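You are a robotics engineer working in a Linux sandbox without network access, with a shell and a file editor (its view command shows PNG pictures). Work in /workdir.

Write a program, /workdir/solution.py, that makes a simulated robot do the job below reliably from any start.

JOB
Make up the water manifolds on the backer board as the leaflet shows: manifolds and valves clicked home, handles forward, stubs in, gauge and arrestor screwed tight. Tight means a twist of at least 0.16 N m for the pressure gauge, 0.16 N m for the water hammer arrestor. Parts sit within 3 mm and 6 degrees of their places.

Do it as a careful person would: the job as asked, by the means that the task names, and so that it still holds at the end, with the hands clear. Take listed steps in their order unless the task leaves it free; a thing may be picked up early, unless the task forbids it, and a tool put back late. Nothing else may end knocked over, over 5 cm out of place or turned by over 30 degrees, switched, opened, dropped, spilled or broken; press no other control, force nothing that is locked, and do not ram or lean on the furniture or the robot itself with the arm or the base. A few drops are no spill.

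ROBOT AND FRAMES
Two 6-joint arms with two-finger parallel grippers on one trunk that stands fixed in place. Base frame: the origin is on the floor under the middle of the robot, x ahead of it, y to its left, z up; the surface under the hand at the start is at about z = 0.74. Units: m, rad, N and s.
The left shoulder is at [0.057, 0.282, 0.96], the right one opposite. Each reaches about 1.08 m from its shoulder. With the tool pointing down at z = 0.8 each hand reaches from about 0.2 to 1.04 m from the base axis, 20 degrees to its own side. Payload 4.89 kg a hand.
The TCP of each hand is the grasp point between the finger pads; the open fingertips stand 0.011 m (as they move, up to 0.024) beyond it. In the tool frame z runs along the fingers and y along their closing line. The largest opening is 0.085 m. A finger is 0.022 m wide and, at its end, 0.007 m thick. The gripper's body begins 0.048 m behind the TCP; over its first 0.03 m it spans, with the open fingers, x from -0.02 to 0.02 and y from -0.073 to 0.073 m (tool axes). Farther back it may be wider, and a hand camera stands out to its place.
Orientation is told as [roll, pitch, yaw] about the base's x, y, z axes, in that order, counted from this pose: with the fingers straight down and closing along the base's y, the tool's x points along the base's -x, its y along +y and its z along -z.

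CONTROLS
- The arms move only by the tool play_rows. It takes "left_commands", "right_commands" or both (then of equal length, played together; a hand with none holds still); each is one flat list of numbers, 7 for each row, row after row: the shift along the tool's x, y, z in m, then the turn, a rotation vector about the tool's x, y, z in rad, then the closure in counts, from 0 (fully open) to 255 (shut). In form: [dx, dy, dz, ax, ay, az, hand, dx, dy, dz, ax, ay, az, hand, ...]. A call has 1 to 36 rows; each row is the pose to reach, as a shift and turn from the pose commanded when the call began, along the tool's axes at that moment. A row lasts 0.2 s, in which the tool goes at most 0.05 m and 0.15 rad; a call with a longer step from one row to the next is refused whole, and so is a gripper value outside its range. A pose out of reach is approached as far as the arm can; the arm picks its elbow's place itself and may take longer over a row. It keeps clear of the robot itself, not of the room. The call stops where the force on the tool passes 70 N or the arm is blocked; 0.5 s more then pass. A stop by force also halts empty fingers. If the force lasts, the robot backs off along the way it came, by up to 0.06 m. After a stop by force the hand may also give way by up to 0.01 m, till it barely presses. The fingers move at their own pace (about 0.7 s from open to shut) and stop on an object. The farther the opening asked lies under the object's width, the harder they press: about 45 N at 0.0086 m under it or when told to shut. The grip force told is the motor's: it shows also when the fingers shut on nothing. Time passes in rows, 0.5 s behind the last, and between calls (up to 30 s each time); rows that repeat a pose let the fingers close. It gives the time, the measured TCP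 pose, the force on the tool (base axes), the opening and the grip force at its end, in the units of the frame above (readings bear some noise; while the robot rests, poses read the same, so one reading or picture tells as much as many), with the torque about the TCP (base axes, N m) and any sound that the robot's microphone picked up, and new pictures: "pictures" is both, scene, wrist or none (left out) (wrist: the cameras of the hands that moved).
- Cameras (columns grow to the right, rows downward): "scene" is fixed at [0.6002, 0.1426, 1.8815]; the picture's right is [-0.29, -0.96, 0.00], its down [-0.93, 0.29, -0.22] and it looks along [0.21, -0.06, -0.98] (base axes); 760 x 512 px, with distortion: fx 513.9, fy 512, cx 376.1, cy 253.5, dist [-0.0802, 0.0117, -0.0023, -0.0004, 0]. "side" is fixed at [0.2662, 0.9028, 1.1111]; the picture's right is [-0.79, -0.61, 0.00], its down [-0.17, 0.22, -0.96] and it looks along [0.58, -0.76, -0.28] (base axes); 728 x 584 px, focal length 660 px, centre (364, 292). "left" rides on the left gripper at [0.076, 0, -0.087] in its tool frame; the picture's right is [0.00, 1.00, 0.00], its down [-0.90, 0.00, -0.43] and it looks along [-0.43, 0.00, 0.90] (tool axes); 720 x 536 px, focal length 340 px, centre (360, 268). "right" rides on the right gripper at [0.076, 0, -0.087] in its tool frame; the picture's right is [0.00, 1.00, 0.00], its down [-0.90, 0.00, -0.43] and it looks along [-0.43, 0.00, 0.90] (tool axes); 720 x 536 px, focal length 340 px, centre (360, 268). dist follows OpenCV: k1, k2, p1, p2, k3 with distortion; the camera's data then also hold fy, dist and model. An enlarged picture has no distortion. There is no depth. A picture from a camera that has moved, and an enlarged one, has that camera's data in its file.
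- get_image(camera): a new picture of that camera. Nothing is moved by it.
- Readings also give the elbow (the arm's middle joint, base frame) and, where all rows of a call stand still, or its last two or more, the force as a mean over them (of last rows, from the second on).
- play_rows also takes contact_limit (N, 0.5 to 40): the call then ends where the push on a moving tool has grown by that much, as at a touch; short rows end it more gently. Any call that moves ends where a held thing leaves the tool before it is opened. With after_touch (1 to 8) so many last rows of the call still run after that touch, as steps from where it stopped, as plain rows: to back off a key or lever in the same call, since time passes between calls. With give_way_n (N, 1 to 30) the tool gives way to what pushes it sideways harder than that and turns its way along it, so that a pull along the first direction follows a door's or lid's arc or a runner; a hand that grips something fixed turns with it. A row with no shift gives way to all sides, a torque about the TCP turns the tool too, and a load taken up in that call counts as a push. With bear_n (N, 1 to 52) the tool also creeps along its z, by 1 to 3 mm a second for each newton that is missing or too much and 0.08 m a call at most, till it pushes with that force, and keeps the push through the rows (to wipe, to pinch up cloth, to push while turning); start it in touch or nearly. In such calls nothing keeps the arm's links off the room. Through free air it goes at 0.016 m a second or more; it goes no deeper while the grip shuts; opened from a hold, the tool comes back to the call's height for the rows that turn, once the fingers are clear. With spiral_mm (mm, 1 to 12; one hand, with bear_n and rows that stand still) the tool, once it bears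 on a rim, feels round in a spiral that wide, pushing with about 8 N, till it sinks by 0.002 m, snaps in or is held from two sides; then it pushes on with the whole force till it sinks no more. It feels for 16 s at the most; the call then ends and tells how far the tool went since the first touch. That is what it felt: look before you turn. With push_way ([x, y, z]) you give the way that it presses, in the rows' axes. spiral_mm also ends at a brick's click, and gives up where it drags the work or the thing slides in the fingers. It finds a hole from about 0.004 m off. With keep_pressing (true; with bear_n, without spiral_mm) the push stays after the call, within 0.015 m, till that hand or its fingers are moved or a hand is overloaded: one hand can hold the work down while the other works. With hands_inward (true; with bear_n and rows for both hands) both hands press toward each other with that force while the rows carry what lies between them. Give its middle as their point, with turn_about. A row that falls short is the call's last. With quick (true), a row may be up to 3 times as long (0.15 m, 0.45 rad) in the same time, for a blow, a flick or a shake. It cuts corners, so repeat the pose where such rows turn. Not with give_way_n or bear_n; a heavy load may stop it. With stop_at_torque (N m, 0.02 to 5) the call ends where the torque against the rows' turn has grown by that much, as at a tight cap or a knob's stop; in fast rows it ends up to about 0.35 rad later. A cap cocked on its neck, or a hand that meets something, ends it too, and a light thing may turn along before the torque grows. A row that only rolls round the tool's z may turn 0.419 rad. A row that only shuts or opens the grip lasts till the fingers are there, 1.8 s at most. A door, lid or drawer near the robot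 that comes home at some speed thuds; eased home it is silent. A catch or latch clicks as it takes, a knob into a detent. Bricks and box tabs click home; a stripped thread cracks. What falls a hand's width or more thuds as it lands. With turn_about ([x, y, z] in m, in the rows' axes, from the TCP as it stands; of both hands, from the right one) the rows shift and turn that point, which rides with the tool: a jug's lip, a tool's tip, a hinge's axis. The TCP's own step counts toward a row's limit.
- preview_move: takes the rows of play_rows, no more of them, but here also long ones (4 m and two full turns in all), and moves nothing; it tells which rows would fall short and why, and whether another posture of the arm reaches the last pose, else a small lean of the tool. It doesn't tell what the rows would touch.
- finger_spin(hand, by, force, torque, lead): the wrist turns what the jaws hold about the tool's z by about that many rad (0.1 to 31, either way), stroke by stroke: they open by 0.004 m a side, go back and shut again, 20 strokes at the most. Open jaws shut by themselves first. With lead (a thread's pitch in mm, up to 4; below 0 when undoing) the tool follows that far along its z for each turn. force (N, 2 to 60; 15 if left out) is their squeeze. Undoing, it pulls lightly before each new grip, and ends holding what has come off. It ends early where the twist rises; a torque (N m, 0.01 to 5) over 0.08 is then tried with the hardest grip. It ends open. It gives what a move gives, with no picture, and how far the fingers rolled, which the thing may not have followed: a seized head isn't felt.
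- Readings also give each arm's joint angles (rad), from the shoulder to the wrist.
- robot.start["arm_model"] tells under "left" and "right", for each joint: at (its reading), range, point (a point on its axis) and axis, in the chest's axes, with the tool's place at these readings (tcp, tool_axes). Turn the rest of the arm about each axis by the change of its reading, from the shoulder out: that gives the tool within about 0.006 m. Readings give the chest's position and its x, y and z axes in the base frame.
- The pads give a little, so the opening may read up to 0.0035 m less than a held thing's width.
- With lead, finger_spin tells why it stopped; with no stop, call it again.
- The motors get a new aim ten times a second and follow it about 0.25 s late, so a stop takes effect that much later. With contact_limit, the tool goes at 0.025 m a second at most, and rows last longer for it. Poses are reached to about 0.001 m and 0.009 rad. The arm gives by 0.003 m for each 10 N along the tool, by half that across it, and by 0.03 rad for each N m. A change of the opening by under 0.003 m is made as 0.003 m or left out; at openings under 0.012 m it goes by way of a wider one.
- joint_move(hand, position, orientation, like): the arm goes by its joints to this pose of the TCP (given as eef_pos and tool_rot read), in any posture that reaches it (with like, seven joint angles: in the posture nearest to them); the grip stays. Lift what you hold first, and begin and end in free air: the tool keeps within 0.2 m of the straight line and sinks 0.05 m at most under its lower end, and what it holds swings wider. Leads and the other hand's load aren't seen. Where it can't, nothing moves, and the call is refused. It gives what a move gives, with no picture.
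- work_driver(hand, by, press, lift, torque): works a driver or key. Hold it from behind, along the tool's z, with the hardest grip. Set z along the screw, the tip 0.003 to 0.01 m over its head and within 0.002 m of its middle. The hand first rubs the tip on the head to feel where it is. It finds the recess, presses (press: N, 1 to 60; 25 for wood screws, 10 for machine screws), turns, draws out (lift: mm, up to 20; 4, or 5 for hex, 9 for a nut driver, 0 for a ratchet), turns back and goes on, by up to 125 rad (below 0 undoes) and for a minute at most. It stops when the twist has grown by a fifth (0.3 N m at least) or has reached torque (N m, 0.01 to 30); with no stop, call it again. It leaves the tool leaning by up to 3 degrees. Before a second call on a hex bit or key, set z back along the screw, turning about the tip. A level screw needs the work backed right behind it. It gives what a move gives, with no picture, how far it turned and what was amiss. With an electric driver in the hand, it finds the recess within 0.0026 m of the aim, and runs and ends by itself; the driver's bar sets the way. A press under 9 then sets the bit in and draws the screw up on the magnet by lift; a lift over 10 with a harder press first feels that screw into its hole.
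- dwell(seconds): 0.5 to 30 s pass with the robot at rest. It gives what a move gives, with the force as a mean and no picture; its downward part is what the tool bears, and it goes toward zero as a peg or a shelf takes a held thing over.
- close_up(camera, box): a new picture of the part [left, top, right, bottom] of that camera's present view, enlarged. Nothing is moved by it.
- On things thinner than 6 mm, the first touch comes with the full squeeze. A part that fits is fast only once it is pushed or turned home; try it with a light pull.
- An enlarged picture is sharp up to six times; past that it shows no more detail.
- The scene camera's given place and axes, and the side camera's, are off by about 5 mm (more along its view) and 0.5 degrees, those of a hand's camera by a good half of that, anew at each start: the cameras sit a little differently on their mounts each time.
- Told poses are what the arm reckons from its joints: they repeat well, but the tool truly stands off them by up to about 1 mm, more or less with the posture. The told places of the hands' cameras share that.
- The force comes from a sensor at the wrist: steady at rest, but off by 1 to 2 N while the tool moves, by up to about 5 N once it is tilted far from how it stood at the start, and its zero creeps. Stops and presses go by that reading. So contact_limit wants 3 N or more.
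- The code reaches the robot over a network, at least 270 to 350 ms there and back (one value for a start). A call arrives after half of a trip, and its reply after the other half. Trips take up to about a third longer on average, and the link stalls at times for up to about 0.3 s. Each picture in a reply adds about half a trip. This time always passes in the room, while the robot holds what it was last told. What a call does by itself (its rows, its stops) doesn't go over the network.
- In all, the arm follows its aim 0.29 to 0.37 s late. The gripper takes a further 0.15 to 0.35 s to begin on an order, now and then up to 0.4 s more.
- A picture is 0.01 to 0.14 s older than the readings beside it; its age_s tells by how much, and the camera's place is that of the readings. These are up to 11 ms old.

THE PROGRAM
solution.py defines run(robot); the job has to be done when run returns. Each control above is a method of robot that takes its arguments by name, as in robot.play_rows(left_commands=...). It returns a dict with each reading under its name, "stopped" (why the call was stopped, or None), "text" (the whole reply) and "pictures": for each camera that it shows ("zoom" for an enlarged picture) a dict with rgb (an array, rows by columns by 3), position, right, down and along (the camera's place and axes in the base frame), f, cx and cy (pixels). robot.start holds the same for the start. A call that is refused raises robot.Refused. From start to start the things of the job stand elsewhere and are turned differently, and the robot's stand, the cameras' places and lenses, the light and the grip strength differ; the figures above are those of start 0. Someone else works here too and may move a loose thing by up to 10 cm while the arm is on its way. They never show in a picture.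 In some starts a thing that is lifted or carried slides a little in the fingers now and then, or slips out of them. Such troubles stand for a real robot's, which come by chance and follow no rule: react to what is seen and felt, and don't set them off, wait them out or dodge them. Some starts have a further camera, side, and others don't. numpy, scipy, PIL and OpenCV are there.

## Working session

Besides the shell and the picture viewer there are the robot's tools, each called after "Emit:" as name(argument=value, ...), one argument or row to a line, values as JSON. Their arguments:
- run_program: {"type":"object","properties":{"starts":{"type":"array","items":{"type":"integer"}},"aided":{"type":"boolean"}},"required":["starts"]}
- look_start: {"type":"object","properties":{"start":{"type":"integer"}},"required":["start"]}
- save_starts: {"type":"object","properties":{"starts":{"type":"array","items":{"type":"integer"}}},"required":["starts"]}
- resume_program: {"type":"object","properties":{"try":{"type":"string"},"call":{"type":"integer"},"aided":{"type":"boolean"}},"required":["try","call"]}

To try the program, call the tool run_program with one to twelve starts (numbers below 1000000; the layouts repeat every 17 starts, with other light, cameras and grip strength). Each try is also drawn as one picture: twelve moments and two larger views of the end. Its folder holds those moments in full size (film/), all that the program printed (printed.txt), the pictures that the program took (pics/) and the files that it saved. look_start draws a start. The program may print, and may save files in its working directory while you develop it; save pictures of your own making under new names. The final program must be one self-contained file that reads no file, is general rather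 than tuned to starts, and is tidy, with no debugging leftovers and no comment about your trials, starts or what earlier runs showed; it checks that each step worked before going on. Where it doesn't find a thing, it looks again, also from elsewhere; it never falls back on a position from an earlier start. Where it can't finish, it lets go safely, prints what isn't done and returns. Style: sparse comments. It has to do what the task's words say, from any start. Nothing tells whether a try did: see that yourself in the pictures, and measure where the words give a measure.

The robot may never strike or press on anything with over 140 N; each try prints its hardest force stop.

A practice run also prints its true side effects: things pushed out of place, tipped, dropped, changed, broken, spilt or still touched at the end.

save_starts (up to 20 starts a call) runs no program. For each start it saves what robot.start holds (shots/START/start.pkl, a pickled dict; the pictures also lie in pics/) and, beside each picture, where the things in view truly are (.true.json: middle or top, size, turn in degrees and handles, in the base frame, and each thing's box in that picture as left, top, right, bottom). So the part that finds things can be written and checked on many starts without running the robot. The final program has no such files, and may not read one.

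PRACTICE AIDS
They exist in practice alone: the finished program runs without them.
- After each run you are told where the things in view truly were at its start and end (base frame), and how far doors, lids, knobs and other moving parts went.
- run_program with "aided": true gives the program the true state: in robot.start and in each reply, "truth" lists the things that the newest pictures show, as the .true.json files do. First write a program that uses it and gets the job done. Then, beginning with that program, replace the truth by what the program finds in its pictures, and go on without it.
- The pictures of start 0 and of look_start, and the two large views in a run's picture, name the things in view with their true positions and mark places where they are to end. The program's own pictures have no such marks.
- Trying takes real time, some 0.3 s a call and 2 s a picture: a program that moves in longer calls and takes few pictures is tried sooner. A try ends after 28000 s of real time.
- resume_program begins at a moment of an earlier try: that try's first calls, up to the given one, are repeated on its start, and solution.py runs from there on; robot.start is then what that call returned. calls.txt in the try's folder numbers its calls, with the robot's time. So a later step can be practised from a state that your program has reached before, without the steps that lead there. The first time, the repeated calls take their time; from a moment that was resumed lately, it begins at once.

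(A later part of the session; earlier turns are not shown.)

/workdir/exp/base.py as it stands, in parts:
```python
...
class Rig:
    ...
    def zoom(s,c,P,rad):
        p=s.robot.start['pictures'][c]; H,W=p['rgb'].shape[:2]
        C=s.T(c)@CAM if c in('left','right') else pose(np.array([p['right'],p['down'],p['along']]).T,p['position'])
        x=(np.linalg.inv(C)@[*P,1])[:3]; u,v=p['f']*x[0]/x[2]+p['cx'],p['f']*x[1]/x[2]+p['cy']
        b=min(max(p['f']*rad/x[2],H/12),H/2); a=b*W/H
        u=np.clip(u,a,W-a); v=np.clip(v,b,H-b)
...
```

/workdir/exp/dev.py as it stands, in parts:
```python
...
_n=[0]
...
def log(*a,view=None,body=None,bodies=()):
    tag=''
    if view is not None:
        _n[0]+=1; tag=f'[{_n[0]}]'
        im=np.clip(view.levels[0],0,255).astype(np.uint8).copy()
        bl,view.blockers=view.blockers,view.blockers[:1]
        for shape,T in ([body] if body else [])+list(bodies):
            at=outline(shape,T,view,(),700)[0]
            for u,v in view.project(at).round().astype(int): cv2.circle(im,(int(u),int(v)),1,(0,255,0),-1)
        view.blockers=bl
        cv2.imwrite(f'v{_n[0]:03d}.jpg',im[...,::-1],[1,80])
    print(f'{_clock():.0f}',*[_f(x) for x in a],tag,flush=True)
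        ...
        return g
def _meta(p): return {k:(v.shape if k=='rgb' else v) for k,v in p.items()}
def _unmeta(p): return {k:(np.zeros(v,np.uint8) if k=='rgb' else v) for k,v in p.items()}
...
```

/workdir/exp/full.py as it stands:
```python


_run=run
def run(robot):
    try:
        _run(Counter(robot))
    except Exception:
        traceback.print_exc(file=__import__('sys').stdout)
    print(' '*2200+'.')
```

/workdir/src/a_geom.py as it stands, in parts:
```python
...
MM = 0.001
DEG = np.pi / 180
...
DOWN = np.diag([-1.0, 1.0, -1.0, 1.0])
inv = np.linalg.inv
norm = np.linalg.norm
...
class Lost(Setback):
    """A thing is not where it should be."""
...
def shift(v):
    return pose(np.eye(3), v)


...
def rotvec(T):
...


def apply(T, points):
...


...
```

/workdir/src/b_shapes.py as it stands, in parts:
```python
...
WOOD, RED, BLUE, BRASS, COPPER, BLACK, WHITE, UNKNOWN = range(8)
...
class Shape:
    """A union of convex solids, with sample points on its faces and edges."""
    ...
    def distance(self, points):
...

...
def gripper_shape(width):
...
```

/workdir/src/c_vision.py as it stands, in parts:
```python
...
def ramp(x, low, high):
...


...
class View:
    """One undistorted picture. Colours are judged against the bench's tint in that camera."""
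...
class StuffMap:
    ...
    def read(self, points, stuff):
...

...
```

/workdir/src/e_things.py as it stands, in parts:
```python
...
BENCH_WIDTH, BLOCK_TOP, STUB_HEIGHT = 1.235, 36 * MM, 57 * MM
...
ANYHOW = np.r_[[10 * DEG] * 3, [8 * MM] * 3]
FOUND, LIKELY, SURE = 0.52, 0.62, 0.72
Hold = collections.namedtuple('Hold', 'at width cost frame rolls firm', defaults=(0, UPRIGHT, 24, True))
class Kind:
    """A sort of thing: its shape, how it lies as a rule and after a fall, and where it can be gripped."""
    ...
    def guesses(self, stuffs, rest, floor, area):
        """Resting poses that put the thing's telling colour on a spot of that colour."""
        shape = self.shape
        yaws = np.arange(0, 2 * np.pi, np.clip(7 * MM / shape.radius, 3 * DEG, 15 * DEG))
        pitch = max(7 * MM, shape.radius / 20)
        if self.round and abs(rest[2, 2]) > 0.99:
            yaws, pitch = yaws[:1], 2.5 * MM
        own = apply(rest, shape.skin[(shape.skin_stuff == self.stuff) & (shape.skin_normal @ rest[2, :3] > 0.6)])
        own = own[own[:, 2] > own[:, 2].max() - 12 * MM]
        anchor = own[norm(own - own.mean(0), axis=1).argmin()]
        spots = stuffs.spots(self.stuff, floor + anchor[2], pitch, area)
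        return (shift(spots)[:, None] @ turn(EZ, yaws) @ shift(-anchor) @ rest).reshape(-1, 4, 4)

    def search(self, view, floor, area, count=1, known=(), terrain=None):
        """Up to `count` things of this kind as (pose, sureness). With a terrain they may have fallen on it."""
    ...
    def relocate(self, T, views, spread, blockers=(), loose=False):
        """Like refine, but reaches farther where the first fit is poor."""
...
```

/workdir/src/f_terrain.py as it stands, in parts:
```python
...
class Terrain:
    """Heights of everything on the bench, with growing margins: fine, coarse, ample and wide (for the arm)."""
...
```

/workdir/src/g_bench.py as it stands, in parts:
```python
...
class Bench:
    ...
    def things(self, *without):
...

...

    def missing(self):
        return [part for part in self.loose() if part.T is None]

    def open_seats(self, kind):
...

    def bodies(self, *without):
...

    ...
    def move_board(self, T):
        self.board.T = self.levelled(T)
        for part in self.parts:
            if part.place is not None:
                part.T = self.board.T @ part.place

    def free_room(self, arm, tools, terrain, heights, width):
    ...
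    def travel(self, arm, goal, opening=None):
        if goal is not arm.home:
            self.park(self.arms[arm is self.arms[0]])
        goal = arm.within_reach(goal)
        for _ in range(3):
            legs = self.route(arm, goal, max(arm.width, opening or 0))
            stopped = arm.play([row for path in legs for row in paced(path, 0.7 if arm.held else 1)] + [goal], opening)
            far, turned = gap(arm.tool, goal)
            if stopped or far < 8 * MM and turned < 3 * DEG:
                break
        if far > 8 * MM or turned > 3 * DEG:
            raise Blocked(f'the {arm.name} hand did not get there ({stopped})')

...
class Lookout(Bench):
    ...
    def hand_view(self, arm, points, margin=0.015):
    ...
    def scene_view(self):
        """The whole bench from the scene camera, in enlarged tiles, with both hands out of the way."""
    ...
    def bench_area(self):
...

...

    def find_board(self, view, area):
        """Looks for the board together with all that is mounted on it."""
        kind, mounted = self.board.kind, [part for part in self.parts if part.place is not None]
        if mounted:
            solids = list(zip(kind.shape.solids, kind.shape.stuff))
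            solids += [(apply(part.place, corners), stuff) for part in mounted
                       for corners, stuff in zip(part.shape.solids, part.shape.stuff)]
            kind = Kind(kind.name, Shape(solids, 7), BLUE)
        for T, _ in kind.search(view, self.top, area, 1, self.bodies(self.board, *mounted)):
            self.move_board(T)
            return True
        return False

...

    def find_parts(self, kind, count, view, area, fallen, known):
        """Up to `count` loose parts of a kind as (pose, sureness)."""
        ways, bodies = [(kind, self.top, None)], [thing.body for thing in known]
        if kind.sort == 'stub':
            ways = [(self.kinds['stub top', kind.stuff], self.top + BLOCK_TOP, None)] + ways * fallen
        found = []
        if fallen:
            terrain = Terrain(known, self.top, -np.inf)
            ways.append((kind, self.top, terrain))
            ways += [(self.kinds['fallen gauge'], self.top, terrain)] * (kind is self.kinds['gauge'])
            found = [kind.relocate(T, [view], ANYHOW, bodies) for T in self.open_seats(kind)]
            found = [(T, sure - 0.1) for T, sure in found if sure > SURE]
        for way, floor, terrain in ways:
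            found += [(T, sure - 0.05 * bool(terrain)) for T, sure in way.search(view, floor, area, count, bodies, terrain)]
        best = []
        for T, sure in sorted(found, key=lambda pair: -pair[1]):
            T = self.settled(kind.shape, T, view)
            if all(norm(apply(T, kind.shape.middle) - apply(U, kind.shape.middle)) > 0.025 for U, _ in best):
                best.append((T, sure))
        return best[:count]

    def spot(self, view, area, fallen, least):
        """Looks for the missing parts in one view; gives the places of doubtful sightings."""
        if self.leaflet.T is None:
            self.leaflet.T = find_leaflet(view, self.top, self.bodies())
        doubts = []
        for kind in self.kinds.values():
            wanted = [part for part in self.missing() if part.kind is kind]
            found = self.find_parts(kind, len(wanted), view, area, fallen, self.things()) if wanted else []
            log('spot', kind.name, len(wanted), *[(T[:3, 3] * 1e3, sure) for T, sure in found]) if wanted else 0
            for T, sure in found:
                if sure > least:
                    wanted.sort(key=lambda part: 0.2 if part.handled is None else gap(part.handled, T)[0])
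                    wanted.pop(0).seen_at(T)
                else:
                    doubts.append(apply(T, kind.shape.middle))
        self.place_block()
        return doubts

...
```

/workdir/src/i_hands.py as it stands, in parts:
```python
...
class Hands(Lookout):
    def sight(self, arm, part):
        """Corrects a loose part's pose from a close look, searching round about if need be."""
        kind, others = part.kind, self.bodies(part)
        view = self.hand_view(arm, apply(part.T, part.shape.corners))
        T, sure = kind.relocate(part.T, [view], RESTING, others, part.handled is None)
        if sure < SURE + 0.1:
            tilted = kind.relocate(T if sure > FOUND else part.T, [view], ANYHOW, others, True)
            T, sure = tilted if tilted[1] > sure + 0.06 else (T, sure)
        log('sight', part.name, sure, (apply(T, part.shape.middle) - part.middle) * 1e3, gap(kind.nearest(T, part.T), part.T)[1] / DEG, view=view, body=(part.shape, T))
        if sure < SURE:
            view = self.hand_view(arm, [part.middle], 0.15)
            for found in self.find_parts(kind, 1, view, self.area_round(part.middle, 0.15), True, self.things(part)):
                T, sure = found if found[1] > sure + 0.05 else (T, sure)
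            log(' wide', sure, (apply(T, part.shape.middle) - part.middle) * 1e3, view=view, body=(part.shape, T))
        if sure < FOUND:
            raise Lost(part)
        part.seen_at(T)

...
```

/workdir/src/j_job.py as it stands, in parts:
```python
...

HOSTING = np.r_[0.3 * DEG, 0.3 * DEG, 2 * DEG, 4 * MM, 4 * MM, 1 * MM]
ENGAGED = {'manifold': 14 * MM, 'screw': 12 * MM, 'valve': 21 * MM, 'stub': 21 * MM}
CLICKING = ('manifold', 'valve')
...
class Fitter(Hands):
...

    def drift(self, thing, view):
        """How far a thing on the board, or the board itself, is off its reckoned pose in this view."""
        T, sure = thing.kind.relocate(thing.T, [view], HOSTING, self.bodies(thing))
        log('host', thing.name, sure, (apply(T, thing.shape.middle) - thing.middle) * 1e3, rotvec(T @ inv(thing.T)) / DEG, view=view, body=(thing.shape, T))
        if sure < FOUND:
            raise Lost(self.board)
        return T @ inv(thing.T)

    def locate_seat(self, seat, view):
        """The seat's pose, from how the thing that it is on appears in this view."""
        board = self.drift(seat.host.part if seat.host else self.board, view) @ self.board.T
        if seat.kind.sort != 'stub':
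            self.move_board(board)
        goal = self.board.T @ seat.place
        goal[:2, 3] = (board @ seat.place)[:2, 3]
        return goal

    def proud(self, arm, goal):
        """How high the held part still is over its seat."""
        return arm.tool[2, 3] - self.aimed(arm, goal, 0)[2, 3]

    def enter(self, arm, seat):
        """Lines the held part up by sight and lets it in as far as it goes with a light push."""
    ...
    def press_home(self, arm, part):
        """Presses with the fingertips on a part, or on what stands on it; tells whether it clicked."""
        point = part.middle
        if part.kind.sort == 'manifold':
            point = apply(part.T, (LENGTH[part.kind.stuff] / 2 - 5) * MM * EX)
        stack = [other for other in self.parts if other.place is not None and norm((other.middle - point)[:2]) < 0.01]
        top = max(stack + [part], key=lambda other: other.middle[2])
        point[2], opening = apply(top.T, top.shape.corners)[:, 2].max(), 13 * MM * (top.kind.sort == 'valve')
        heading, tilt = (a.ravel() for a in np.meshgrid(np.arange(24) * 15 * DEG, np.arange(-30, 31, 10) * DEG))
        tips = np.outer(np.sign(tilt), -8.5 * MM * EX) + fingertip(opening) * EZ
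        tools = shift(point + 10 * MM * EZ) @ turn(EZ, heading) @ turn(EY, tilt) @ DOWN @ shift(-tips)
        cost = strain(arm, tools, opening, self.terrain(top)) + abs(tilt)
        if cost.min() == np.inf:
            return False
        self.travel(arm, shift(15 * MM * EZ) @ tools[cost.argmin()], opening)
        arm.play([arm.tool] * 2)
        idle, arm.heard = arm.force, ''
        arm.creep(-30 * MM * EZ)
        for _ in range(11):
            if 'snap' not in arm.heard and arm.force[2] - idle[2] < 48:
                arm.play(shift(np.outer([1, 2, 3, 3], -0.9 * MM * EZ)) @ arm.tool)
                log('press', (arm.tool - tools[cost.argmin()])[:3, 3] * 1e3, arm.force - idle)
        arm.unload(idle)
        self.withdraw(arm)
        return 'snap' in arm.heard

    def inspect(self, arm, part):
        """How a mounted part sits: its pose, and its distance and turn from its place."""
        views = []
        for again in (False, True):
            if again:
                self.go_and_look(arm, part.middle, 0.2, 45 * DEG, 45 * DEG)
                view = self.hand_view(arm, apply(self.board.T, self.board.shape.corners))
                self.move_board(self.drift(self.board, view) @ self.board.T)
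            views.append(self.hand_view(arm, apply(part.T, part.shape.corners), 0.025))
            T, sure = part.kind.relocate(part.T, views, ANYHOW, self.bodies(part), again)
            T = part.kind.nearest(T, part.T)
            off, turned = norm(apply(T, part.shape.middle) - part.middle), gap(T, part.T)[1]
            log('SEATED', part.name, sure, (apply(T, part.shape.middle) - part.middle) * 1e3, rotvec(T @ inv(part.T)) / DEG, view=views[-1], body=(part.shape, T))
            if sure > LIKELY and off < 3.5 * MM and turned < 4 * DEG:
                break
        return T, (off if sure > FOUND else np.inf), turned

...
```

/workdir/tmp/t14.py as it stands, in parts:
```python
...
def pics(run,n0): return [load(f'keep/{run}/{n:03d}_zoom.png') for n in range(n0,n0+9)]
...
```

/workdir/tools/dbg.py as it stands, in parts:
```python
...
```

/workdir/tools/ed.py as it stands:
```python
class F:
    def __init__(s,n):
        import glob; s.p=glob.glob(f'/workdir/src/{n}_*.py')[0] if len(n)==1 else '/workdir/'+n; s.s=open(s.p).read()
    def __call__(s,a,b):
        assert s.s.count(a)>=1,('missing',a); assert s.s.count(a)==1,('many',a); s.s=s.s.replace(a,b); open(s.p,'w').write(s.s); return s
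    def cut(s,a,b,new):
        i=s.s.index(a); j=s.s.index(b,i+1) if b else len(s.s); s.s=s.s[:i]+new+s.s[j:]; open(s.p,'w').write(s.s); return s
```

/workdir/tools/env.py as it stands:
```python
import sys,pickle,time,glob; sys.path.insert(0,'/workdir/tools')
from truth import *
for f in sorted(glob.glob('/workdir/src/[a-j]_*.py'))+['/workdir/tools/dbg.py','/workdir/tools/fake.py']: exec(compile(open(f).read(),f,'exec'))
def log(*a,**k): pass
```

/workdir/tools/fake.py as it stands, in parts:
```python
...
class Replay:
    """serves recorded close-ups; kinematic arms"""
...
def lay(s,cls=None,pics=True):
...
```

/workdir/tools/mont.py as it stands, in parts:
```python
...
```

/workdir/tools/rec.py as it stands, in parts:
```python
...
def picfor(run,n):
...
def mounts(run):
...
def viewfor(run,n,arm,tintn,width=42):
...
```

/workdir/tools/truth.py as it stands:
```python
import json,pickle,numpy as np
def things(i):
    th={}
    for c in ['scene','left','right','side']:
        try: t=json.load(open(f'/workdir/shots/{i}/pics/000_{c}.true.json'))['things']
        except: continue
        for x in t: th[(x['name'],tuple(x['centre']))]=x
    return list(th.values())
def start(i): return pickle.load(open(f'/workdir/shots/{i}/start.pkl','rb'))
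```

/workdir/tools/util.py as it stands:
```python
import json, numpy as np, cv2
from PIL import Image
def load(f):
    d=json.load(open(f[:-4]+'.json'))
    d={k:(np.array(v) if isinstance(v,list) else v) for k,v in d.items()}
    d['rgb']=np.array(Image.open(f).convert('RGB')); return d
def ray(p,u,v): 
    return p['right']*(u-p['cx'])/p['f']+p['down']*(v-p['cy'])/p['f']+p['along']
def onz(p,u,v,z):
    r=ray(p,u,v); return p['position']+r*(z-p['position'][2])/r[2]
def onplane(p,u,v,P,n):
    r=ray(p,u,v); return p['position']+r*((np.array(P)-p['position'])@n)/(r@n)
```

```bash
cd /workdir; grep -n "SEATED.*valve\|host.*manifold\|spiral\|entered\|bear\|heard" runs/021_start43/printed.txt | sed -n 20,90p | cut -c1-170
```

```text
142:868 host cold manifold 0.7981 [ 0.1  -0.33 -0.02] [ 0.    0.01 -0.29] [63]
144:876 entered [0.39 0.74 6.08] [0.27 3.45 9.14] 
145:879 bear 24 [0.39 0.64 4.28] [-1.96  4.99 21.73] 
146:   > play_rows ['heard: snap']
147:882 bear 31 [0.59 0.94 0.18] [-3.05  6.29 27.89] 
148:892 SEATED cold valve 0.7788 [0.59 1.5  0.59] [ 0.1  -0.35  0.17] [64]
159:945 host cold manifold 0.8623 [-2.2   0.37 -0.02] [ 0.    0.01 -0.36] [70]
161:947 host cold manifold 0.8696 [ 0.32 -0.28 -0.02] [ 0.    0.   -0.16] [72]
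163:955 entered [-0.17  0.7   6.55] [-0.91  2.42  8.62] 
164:958 bear 24 [-0.37  0.5   5.25] [-2.75  3.93 22.13] 
165:   > play_rows ['heard: snap']
166:961 bear 31 [-0.07  0.6   0.25] [-4.14  5.15 27.72] 
167:969 SEATED cold valve 0.8331 [-0.32  1.01  0.36] [ 0.28 -0.78 -0.08] [73]
184:1056 host cold manifold 0.8792 [-2.51  0.1   0.01] [0.01 0.02 0.43] [82]
186:1058 host cold manifold 0.8671 [ 0.14  0.02 -0.02] [ 0.   -0.    0.18] [84]
188:1067 entered [0.31 0.54 5.8 ] [-0.4   3.31  9.4 ] 
189:   > play_rows ['heard: snap']
190:1070 bear 24 [ 0.41  0.64 -0.  ] [-2.38  4.65 20.25] 
191:1077 SEATED cold valve 0.793 [0.27 0.96 0.69] [ 0.23 -0.62 -0.72] [85]
202:1140 host hot manifold 0.8517 [ 5.05  4.44 -0.1 ] [-0.38  0.04  1.78] [91]
204:1142 host hot manifold 0.8641 [0.15 0.57 0.14] [-0.03 -0.03 -0.09] [93]
206:1151 entered [0.1  0.08 5.09] [-2.21  1.56  9.62] 
207:   > play_rows ['heard: snap']
208:1154 bear 24 [ 0.1  -0.12 -0.11] [-3.77  2.7  20.25] 
209:1163 SEATED hot valve 0.8958 [-0.08 -0.09  0.12] [-0.18 -0.35 -0.01] [94]
220:1217 host hot manifold 0.9398 [-0.8   0.14 -0.05] [-0.   0.   0.2] [100]
222:1220 host hot manifold 0.9105 [ 0.12  0.05 -0.07] [-0.    0.    0.03] [102]
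224:1228 entered [ 0.18 -0.17  6.05] [-1.51  1.4   9.59] 
225:1232 bear 24 [ 0.18 -0.07  4.45] [-3.79  2.83 22.  ] 
226:   > play_rows ['heard: snap']
227:1234 bear 31 [ 0.28 -0.07 -0.25] [-4.93  4.59 28.24] 
228:1244 SEATED hot valve 0.9113 [ 0.1  -0.32  0.29] [ 0.23  0.1  -0.34] [103]
237:1291 entered [ 0.38  0.4  -0.17] [-1.68 -0.55 12.69] 
247:1336 entered [ 0.2  -0.24 -0.44] [-1.54 -1.38 13.13] 
257:1382 entered [-0.11  0.5  -0.36] [-1.41 -0.53 13.14] 
267:1426 entered [ 0.76  0.33 -0.54] [-1.1  -0.94 13.18] 
277:1469 entered [ 0.71  0.67 -0.6 ] [-1.44 -0.93 12.53] 
287:1511 entered [ 0.57  0.02 -0.39] [-1.36 -1.44 13.01] 
```

```bash
cd /workdir; grep -n "host" runs/021_start43/printed.txt | head -24 | cut -c1-170; python tools/mont.py tmp/m.png 3 0.75 runs/021_start43/v052.jpg runs/021_start43/v054.jpg runs/021_start43/v061.jpg runs/021_start43/v070.jpg runs/021_start43/v082.jpg runs/021_start43/v091.jpg
```

```text
19:123 host backer board 0.8819 [ 1.24  1.95 -0.1 ] [-0.07  0.06 -0.11] [5]
21:125 host backer board 0.8715 [-0.01 -0.14 -0.31] [-0.04  0.08  0.04] [7]
37:214 host backer board 0.8914 [-1.3  -0.73 -0.31] [ 0.04 -0.01 -0.15] [14]
39:217 host backer board 0.8788 [-0.21 -0.44 -0.1 ] [0.05 0.02 0.02] [16]
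89:465 host hot manifold 0.9135 [ 0.22  0.62 -0.3 ] [-0.05 -0.01 -0.05] [37]
91:467 host hot manifold 0.9103 [-0.19  0.11 -0.61] [-0.04 -0.    0.13] [39]
102:598 host cold manifold 0.9104 [ 0.2   0.11 -0.27] [-0.05 -0.01 -0.07] [43]
104:600 host cold manifold 0.8796 [-0.05 -0.24 -0.35] [-0.05 -0.02 -0.02] [45]
121:774 host cold manifold 0.8469 [ 0.68 -0.63  0.01] [-0.01 -0.02 -0.42] [52]
123:776 host cold manifold 0.8505 [ 0.37 -0.01  0.03] [-0.02 -0.02 -0.02] [54]
140:865 host cold manifold 0.8286 [ 0.8  -0.78 -0.04] [ 0.    0.02 -1.52] [61]
142:868 host cold manifold 0.7981 [ 0.1  -0.33 -0.02] [ 0.    0.01 -0.29] [63]
159:945 host cold manifold 0.8623 [-2.2   0.37 -0.02] [ 0.    0.01 -0.36] [70]
161:947 host cold manifold 0.8696 [ 0.32 -0.28 -0.02] [ 0.    0.   -0.16] [72]
184:1056 host cold manifold 0.8792 [-2.51  0.1   0.01] [0.01 0.02 0.43] [82]
186:1058 host cold manifold 0.8671 [ 0.14  0.02 -0.02] [ 0.   -0.    0.18] [84]
202:1140 host hot manifold 0.8517 [ 5.05  4.44 -0.1 ] [-0.38  0.04  1.78] [91]
204:1142 host hot manifold 0.8641 [0.15 0.57 0.14] [-0.03 -0.03 -0.09] [93]
220:1217 host hot manifold 0.9398 [-0.8   0.14 -0.05] [-0.   0.   0.2] [100]
222:1220 host hot manifold 0.9105 [ 0.12  0.05 -0.07] [-0.    0.    0.03] [102]
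233:1277 host cold valve 0.8227 [-0.24 -1.89 -0.09] [ 0.01  0.04 -0.01] [106]
235:1280 host cold valve 0.8613 [-0.08 -2.23 -0.06] [ 0.01  0.03 -0.09] [108]
243:1323 host cold valve 0.8102 [-0.52 -1.81 -1.43] [-0.1   0.79  1.55] [112]
245:1325 host cold valve 0.834 [-0.01 -2.06 -0.06] [ 0.    0.03 -0.06] [114]
```

View /workdir/tmp/m.png

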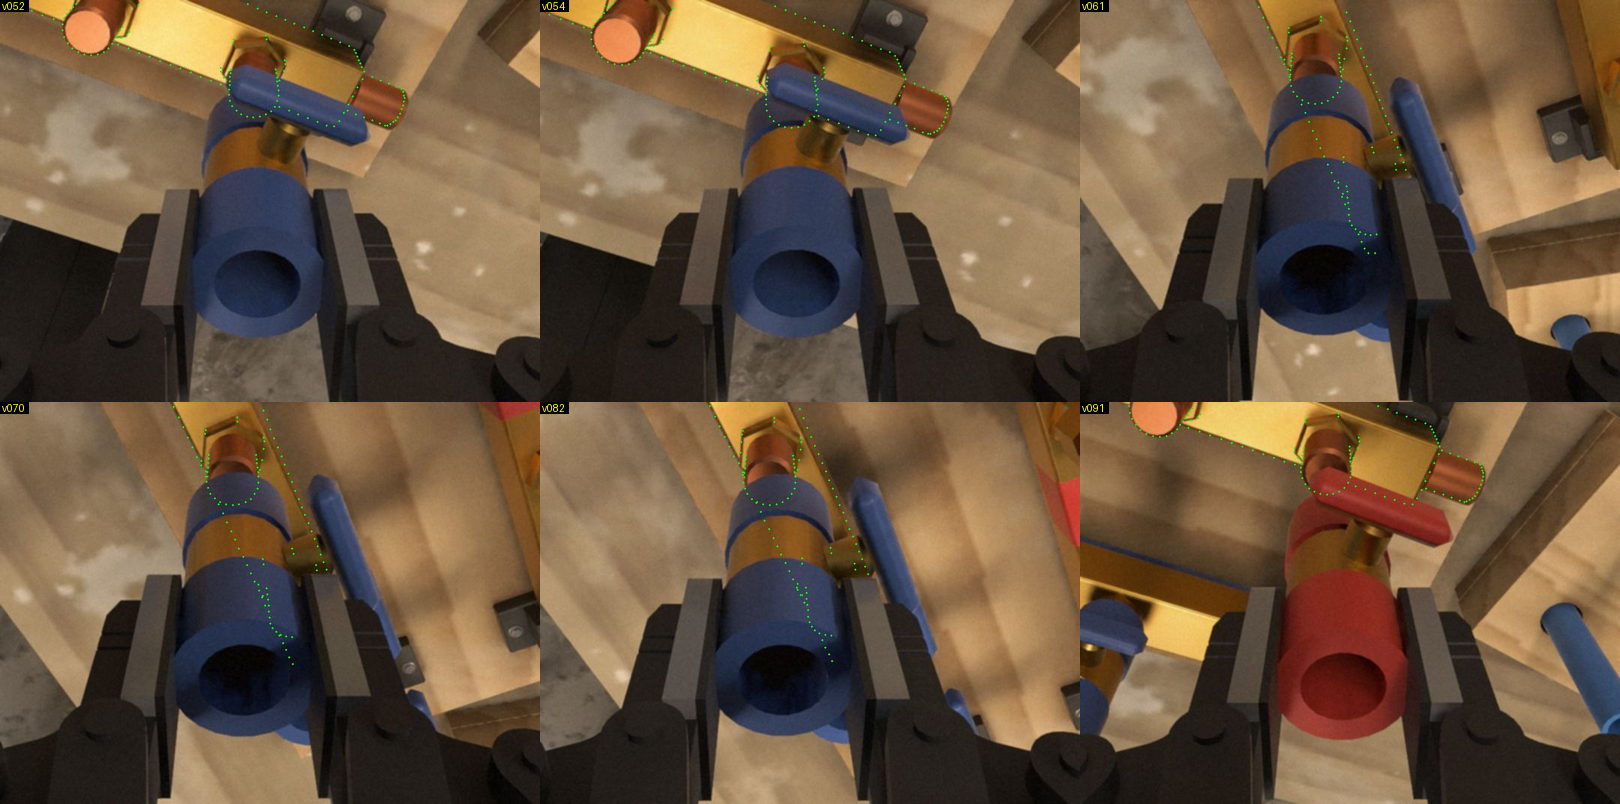

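```bash
cd /workdir; cat > tmp/e1.py <<'E'
exec(open('tools/ed.py').read())
F('e')("""        own = apply(rest, shape.skin[(shape.skin_stuff == self.stuff) & (shape.skin_normal @ rest[2, :3] > 0.6)])
""","""        upward = np.where(shape.skin_stuff == self.stuff, shape.skin_normal @ rest[2, :3], -2)
        own = apply(rest, shape.skin[upward > upward.max() - 0.4])
""")
F('g').cut("    def find_board(self","    def find_parts(self",'''    def assembly(self, mounted):
        """The board with these parts on it, as one kind of thing."""
        solids = list(zip(self.board.shape.solids, self.board.shape.stuff))
        solids += [(apply(part.place, corners), stuff) for part in mounted
                   for corners, stuff in zip(part.shape.solids, part.shape.stuff)]
        return Kind(self.board.name, Shape(solids, 6), BLUE) if mounted else self.board.kind

    def find_board(self, view, area):
        mounted = self.mounted()
        for T, _ in self.assembly(mounted).search(view, self.top, area, 1, self.bodies(self.board, *mounted)):
            self.move_board(T)
            return True
        return False

    def check_board(self, arm):
        """Corrects the board's pose from a wide view; tells whether it was made out."""
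        manifolds = [part for part in self.mounted() if part.kind.sort == 'manifold']
        view = self.hand_view(arm, apply(self.board.T, self.board.shape.corners))
        if arm.held:
            view.blockers.append((arm.held.shape, arm.tool @ arm.in_hand))
        T, sure = self.assembly(manifolds).relocate(self.board.T, [view], ON_BOARD, self.bodies(self.board, *manifolds))
        log('host', 'assembly', sure, (T - self.board.T)[:3, 3] * 1e3, rotvec(T @ inv(self.board.T)) / DEG, view=view, body=(self.assembly(manifolds).shape, T))
        if sure > LIKELY:
            self.move_board(T)
        return sure > LIKELY

    def settled(self, shape, T, sure, view):
        """A thing that is seen just over the bench top lies on it; one that is seen deep in it is doubtful."""
        low, ray = apply(T, shape.corners)[:, 2].min() - self.top, T[:3, 3] - view.eye
        return shift(-ray * low / ray[2]) @ T if low < 6 * MM else T, sure - 0.12 * ramp(-low, 6 * MM, 16 * MM)

''')
F('g')("""        best = []
        for T, sure in sorted(found, key=lambda pair: -pair[1]):
            T = self.settled(kind.shape, T, view)
""","""        best = []
        for T, sure in sorted((self.settled(kind.shape, *pair, view) for pair in found), key=lambda pair: -pair[1]):
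""")
F('g')("""    def missing(self):""","""    def mounted(self):
        return [part for part in self.parts if part.place is not None]

    def missing(self):""")
F('g')("""        for part in self.parts:
            if part.place is not None:
                part.T = self.board.T @ part.place
""","""        for part in self.mounted():
            part.T = self.board.T @ part.place
""")
F('e')("FOUND, LIKELY, SURE =","ON_BOARD = np.r_[0.3 * DEG, 0.3 * DEG, 2 * DEG, 4 * MM, 4 * MM, 1 * MM]\nFOUND, LIKELY, SURE =")
F('j')("HOSTING = np.r_[0.3 * DEG, 0.3 * DEG, 2 * DEG, 4 * MM, 4 * MM, 1 * MM]\n","")
F('j').cut("    def drift(self","    def proud(self",'''    def locate_seat(self, seat, view):
        """The seat's pose, from how the thing that it is on appears in this view."""
        host = seat.host.part if seat.host else self.board
        T, sure = host.kind.relocate(host.T, [view], ON_BOARD, self.bodies(host))
        log('host', host.name, sure, (apply(T, host.shape.middle) - host.middle) * 1e3, rotvec(T @ inv(host.T)) / DEG, view=view, body=(host.shape, T))
        if sure < FOUND:
            raise Lost(self.board)
        if host is self.board:
            self.move_board(T)
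        goal = self.board.T @ seat.place
        goal[:2, 3] = (T @ inv(host.T) @ goal)[:2, 3]
        return goal

''')
F('j')("""        for _ in range(3):
            for height in (16 * MM, 7 * MM):
""","""        for _ in range(3):
            self.check_board(arm)
            for height in (16 * MM, 7 * MM):
""")
F('j')("""                view = self.hand_view(arm, apply(self.board.T, self.board.shape.corners))
                self.move_board(self.drift(self.board, view) @ self.board.T)
""","""                if not self.check_board(arm):
                    raise Lost(self.board)
""")
F('j')("[other for other in self.parts if other.place is not None and norm((other.middle - point)[:2]) < 0.01]","[other for other in self.mounted() if norm((other.middle - point)[:2]) < 0.01]")
F('i')("""            tilted = kind.relocate(T if sure > FOUND else part.T, [view], ANYHOW, others, True)
""","""            tilted = kind.relocate(T if sure > FOUND else part.T, [view], ANYHOW, others, True)
            tilted = self.settled(part.shape, *tilted, view)
""")
E
python tmp/e1.py; grep -n "HOSTING\|drift" src/*; grep -n "spot\|survey\|sweep" runs/021_start43/printed.txt | cut -c1-250
```

```text
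1:6 spot cold manifold 1 ([842.62 136.66 742.07] 0.6543) 
2:6 spot hot manifold 1 ([ 810.32 -208.87  754.72] 0.8095) 
3:6 spot cold valve 4 ([754.83 402.43 753.49] 0.8244) ([792.3  315.67 753.61] 0.8188) ([474.92 251.14 753.65] 0.8126) ([550.34 394.15 753.42] 0.8109) 
4:6 spot hot valve 2 ([616.98 306.66 753.52] 0.8616) ([658.5  430.82 753.58] 0.8159) 
5:6 spot water hammer arrestor 1 ([805.86 524.01 753.87] 0.8404) 
6:6 spot pressure gauge 1 ([692.9  333.31 740.05] 0.799) 
7:6 spot cold stub 4 ([ 682.59 -255.88  797.05] 0.8148) ([ 693.81 -202.32  797.04] 0.8087) ([ 641.99 -191.3   797.03] 0.7008) ([ 627.1  -289.95  797.06] 0.5698) 
8:6 spot hot stub 2 ([ 677.62 -299.67  797.06] 0.6008) ([675.31 405.15 797.05] 0.5215) 
9:6 survey [] ['cold stub', 'hot stub', 'hot stub'] [1]
12:90 spot cold stub 1 ([ 615.63 -305.17  796.86] 0.9044) 
13:90 spot hot stub 2 ([ 639.29 -245.45  785.07] 0.9614) ([ 668.92 -316.18  796.89] 0.9496) 
14:90 sweep [ 0.65 -0.29] [] [2]
47:256 survey [] [] [19]
51:275 survey [] [] [21]
55:297 survey [] [] [23]
59:318 survey [] [] [25]
69:363 spot water hammer arrestor 1 ([831.48 528.89 755.69] 0.7994) 
70:363 survey ['water hammer arrestor'] [] [29]
83:434 spot water hammer arrestor 1 ([810.42 500.68 740.26] 0.8408) 
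84:434 survey ['water hammer arrestor'] [] [34]
```

```bash
cd /workdir; cat > tmp/v2.py <<'E'
exec(open('tools/env.py').read()); exec(open('tools/rec.py').read())
np.set_printoptions(precision=2,suppress=True,linewidth=200)
def log(*a,**k): print(*a)
for s in map(int,sys.argv[1:]):
    b=lay(s); v=b.scene_view()
    for key,k in b.kinds.items():
        mine=[p for p in b.parts if p.kind is k]
        if not mine: continue
        t=time.time(); f=b.find_parts(k,len(mine)+1,v,b.bench_area(),True,b.things(*mine))
        print(s,k.name,f'{time.time()-t:.0f}s',[(round(min(norm(apply(T,k.shape.middle)-p.middle) for p in mine if p.T is not None)*1e3),round(float(su),2),round(float(T[2,2]),1)) for T,su in f],flush=True)
b=lay(3); run='runs/021_start37'; b.robot.pics=[load(picfor(run,50))]; b.arms[0].mount=mounts(run)['left']
for seat,part in zip(b.seats[:2],b.parts): part.place=seat.place
b.move_board(b.board.T); t=time.time(); print(b.check_board(b.arms[0]),time.time()-t)
E
export OMP_NUM_THREADS=1; (timeout 560 python tmp/v2.py 3 9 > tmp/o1.txt 2>&1 &  timeout 560 python tmp/v2.py 5 14 > tmp/o2.txt 2>&1; wait); cat tmp/o1.txt tmp/o2.txt
```

```text
3 cold manifold 13s [(2, 0.86, 1.0)]
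3 hot manifold 14s [(1, 0.92, -0.0)]
3 cold valve 25s [(0, 0.88, -0.0), (0, 0.85, -0.0), (0, 0.82, 0.0), (0, 0.79, -0.0)]
3 hot valve 21s [(0, 0.85, -0.0), (3, 0.8, 0.0)]
3 water hammer arrestor 17s [(0, 0.85, -0.0), (44, 0.58, 1.0)]
3 pressure gauge 23s [(0, 0.93, 1.0)]
3 cold stub 10s [(14, 0.9, 1.0), (14, 0.9, 1.0), (1, 0.84, 1.0), (1, 0.81, 1.0), (24, 0.77, 1.0)]
3 hot stub 10s [(14, 0.92, 1.0), (14, 0.89, 1.0), (21, 0.82, 1.0)]
9 cold manifold 12s [(2, 0.65, 1.0)]
9 hot manifold 11s [(3, 0.85, 0.0)]
9 cold valve 21s [(0, 0.85, -0.0), (0, 0.84, -0.0), (0, 0.83, 0.0), (0, 0.78, -0.0)]
9 hot valve 20s [(0, 0.86, 0.0), (3, 0.84, 0.0)]
9 water hammer arrestor 17s [(9, 0.84, 0.3)]
9 pressure gauge 17s [(0, 0.85, 1.0)]
9 cold stub 7s [(13, 0.88, 1.0), (13, 0.86, 1.0), (13, 0.85, 1.0), (0, 0.83, 1.0), (21, 0.78, 1.0)]
9 hot stub 6s [(0, 0.84, 1.0), (0, 0.83, 1.0), (27, 0.68, 0.7)]
host assembly 0.422663580386472 [-1.04 -0.22  0.21] [-0.01 -0.06 -0.04]
False 0.9865548610687256
5 cold manifold 11s [(1, 0.7, 1.0)]
5 hot manifold 11s [(1, 0.88, 0.0)]
5 cold valve 20s [(0, 0.89, -0.0), (0, 0.89, 0.0), (0, 0.82, 0.0), (0, 0.78, 0.0)]
5 hot valve 18s [(0, 0.92, 0.0), (10, 0.85, -0.2)]
5 water hammer arrestor 17s [(0, 0.92, -0.0), (34, 0.63, 1.0)]
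5 pressure gauge 24s [(0, 0.77, 1.0)]
5 cold stub 10s [(0, 0.86, 1.0), (0, 0.84, 1.0), (13, 0.83, 1.0), (13, 0.8, 1.0)]
5 hot stub 9s [(0, 0.89, 1.0), (14, 0.87, 1.0), (24, 0.73, 1.0)]
14 cold manifold 12s [(2, 0.88, 1.0)]
14 hot manifold 13s [(1, 0.9, -0.0)]
14 cold valve 21s [(0, 0.86, 0.0), (0, 0.85, 0.0), (0, 0.83, -0.0), (0, 0.82, 0.0)]
14 hot valve 16s [(0, 0.88, -0.0), (3, 0.83, 0.0)]
14 water hammer arrestor 14s [(0, 0.9, 0.0), (60, 0.63, 1.0)]
14 pressure gauge 21s [(0, 0.93, 1.0)]
14 cold stub 8s [(0, 0.91, 1.0), (13, 0.9, 1.0), (0, 0.89, 1.0), (0, 0.89, 1.0), (33, 0.47, 1.0)]
14 hot stub 7s [(13, 0.89, 1.0), (13, 0.86, 1.0), (22, 0.79, 1.0)]
host assembly 0.422663580386472 [-1.04 -0.22  0.21] [-0.01 -0.06 -0.04]
False 1.0048167705535889
```

```bash
cd /workdir; cat > tmp/e1.py <<'E'
exec(open('tools/ed.py').read())
F('g').cut("    def settled(self","    def spot(self",'''    def settled(self, shape, T, sure, view, bodies):
        """A thing that is seen just over the bench top lies on it; one that is seen deep in something is doubtful."""
        low, ray = apply(T, shape.corners)[:, 2].min() - self.top, T[:3, 3] - view.eye
        T = shift(-ray * low / ray[2]) @ T if low < 6 * MM else T
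        depth = -min([low] + [other.distance(apply(inv(U) @ T, shape.skin[:100])).min() for other, U in bodies])
        return T, sure - 0.15 * ramp(depth, 6 * MM, 16 * MM)

    def find_parts(self, kind, count, view, area, fallen, known):
        """Up to `count` loose parts of a kind as (pose, sureness)."""
        ways, bodies = [(kind, self.top, None)], [thing.body for thing in known]
        if kind.sort == 'stub':
            ways = [(self.kinds['stub top', kind.stuff], self.top + BLOCK_TOP, None)] + ways * fallen
        found = []
        if fallen:
            terrain = Terrain(known, self.top, -np.inf)
            ways.append((kind, self.top, terrain))
            ways += [(self.kinds['fallen gauge'], self.top, terrain)] * (kind is self.kinds['gauge'])
            found = [kind.relocate(T, [view], ANYHOW, bodies) for T in self.open_seats(kind)]
            found = [(T, sure - 0.1) for T, sure in found if sure > SURE]
        for way, floor, terrain in ways:
            found += [self.settled(way.shape, T, sure - 0.05 * bool(terrain), view, bodies)
                      for T, sure in way.search(view, floor, area, count, bodies, terrain)]
        best = []
        for T, sure in sorted(found, key=lambda pair: -pair[1]):
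            if all(norm(apply(T, kind.shape.middle) - apply(U, kind.shape.middle)) > 0.025 for U, _ in best):
                best.append((T, sure))
        return best[:count]

''')
F('i')("tilted = self.settled(part.shape, *tilted, view)","tilted = self.settled(part.shape, *tilted, view, others)")
E
python tmp/e1.py; grep -n "\[50\]" runs/021_start37/printed.txt; cat > tmp/v3.py <<'E'
exec(open('tools/env.py').read()); exec(open('tools/rec.py').read())
np.set_printoptions(precision=2,suppress=True,linewidth=200)
def log(*a,**k): print(*a)
b=lay(3); v=b.scene_view()
for key in (('stub',BLUE),('stub',RED)):
    k=b.kinds[key]; mine=[p for p in b.parts if p.kind is k]
    f=b.find_parts(k,len(mine)+1,v,b.bench_area(),True,b.things(*mine))
    print(k.name,[(round(min(norm(apply(T,k.shape.middle)-p.middle) for p in mine if p.T is not None)*1e3),round(float(su),2),round(float(T[2,2]),1)) for T,su in f],flush=True)
run='runs/021_start37'; b.arms[0].mount=mounts(run)['left']; b.tints['left']=viewfor(run,50,'left',9).tint
for seat,part in zip(b.seats[:2],b.parts): part.place=seat.place
b.move_board(b.board.T)
for n in (46,48,50,52,54):
    b.robot.pics=[load(picfor(run,n))]; print(b.check_board(b.arms[0]))
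E
OMP_NUM_THREADS=1 python tmp/v3.py; grep -n "\[4[68]\]\|\[5[024]\]" runs/021_start37/printed.txt
```

```text
118:646 host hot manifold 0.9219 [ 0.37 -0.23 -0.2 ] [0.03 0.04 0.23] [50]
cold stub [(1, 0.9, 1.0), (1, 0.89, 1.0), (1, 0.84, 1.0), (1, 0.81, 1.0), (25, 0.56, 0.6)]
hot stub [(0, 0.86, 1.0), (1, 0.85, 1.0), (571, 0.54, 1.0)]
host assembly 0.0 [0. 0. 0.] [0. 0. 0.]
False
host assembly 0.5416228395434727 [-1.41 -0.11  0.18] [-0.04 -0.06  0.04]
False
host assembly 0.5028358855298948 [-1.14 -0.3   0.3 ] [-0.04 -0.04  0.01]
False
host assembly 0.0 [0. 0. 0.] [0. 0. 0.]
False
host assembly 0.0 [0. 0. 0.] [0. 0. 0.]
False
113:628 sight water hammer arrestor 0.9409 [ 0.14  1.7  -0.24] 0.3911 [46]
116:644 host hot manifold 0.8932 [ 0.04 -0.45 -0.23] [ 0.05  0.05 -0.18] [48]
118:646 host hot manifold 0.9219 [ 0.37 -0.23 -0.2 ] [0.03 0.04 0.23] [50]
126:759 sight pressure gauge 0.9363 [ 0.74 -2.43  0.07] 0.6218 [52]
130:789 sight pressure gauge 0.9396 [-0.16 -0.62  0.3 ] 0.1885 [54]
```

```bash
cd /workdir; cat > tmp/e1.py <<'E'
exec(open('tools/ed.py').read())
F('g')("""        if sure > LIKELY:
            self.move_board(T)
        return sure > LIKELY
""","""        if sure > FOUND:
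            self.move_board(T)
        return sure > FOUND
""")
F('exp/dev.py')("""        _n[0]+=1; tag=f'[{_n[0]}]'
""","""        _n[0]+=1; tag=f'[{_n[0]}]'; _recs[_n[0]]=view.rec
""")
F('exp/dev.py').cut("def _meta(p)",None,'''_recs={}; _keys=[]
def _state(b):
    things=(b.board,b.leaflet,b.block,*b.parts); ix=lambda t:None if t is None else things.index(t)
    return dict(things=[(t.T,t.place,t.handled) for t in things],seats=[(ix(s.part),s.fast,s.done) for s in b.seats],
      arms=[dict(mount=a.mount,tool=a.tool,width=a.width,opening=a.opening,held=ix(a.held),in_hand=a.in_hand,camera_places=[a.told_camera]) for a in b.arms],
      bench={k:getattr(b,k) for k in('front','right','left','scene_mount','cramped')}|{'tints':dict(b.tints)})
def _wrap():
    enlarge,hand,scene=Lookout.enlarge,Lookout.hand_view,Lookout.scene_view
    def e(s,*a):
        p=enlarge(s,*a); _keys.append((p['cx'],p['cy'],p['f'],*p['position'],float(p['rgb'][::9,::9].sum()))); return p
    def h(s,arm,*a):
        v=hand(s,arm,*a); v.rec=dict(_state(s),arm=arm.name,keys=_keys[-1:],tint=v.tint); return v
    def c(s):
        v=scene(s); v.rec=dict(_state(s),arm=None,keys=_keys[-9:],tint=v.tint); return v
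    Lookout.enlarge,Lookout.hand_view,Lookout.scene_view=e,h,c
_wrap()
''')
F('exp/full.py')("""    print(' '*2200+'.')""","""    pickle.dump(_recs,open('rec.pkl','wb'))
    print(' '*2200+'.')""")
E
python tmp/e1.py; ./mk exp/full.py; cat >> tools/rec.py <<'E'
_index={}
def recorded(run,n,cls=None):
    """the fitter and the view as they were at overlay n of a dev run"""
    import json
    if run not in _index:
        fs=sorted(glob.glob(f'{run}/pics/*zoom.png')); J=[json.load(open(f[:-4]+'.json')) for f in fs]
        _index[run]=fs,np.array([[j['cx'],j['cy'],j['f'],*j['position']] for j in J]),pickle.load(open(run+'/rec.pkl','rb'))
    fs,K,recs=_index[run]; r=recs[n]; pics=[]
    for key in r['keys']:
        d=(abs(K-key[:6])*[1,1,1,1e3,1e3,1e3]).max(1); c=[load(fs[i]) for i in np.flatnonzero(d<d.min()+.3)]
        pics.append(min(c,key=lambda p:abs(p['rgb'][::9,::9].sum()-key[6])))
    st=start(0); st['pictures']=dict(st['pictures']); b=(cls or Fitter)(Replay(st,pics)); things=(b.board,b.leaflet,b.block,*b.parts)
    for t,(T,p,h) in zip(things,r['things']): t.T,t.place,t.handled=T,p,h
    for s,(p,f,d) in zip(b.seats,r['seats']): s.part,s.fast,s.done=None if p is None else things[p],f,d
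    for a,d in zip(b.arms,r['arms']):
        vars(a).update(d); a.held=None if d['held'] is None else things[d['held']]
        b.robot.state[a.name+'_eef_pos']=a.tool[:3,3]; b.robot.state[a.name+'_tool_rot']=Rotation.from_matrix((a.tool@DOWN)[:3,:3]).as_euler('xyz'); b.robot.state[a.name+'_width']=a.width
    vars(b).update(r['bench'])
    if r['arm']:
        arm=b.arms[r['arm']=='right']; v=View(pics[0],r['tint'],arm.mount); v.blockers=[(gripper_shape(round(arm.width/MM)),arm.tool)]
    else:
        arm=None; st['pictures']['scene']=dict(st['pictures']['scene'],**{k:pics[0][k] for k in('position','right','down','along')}); v=b.scene_view()
    b.robot.pics=pics*3
    return b,arm,v
E
```

```text
(no output)
```

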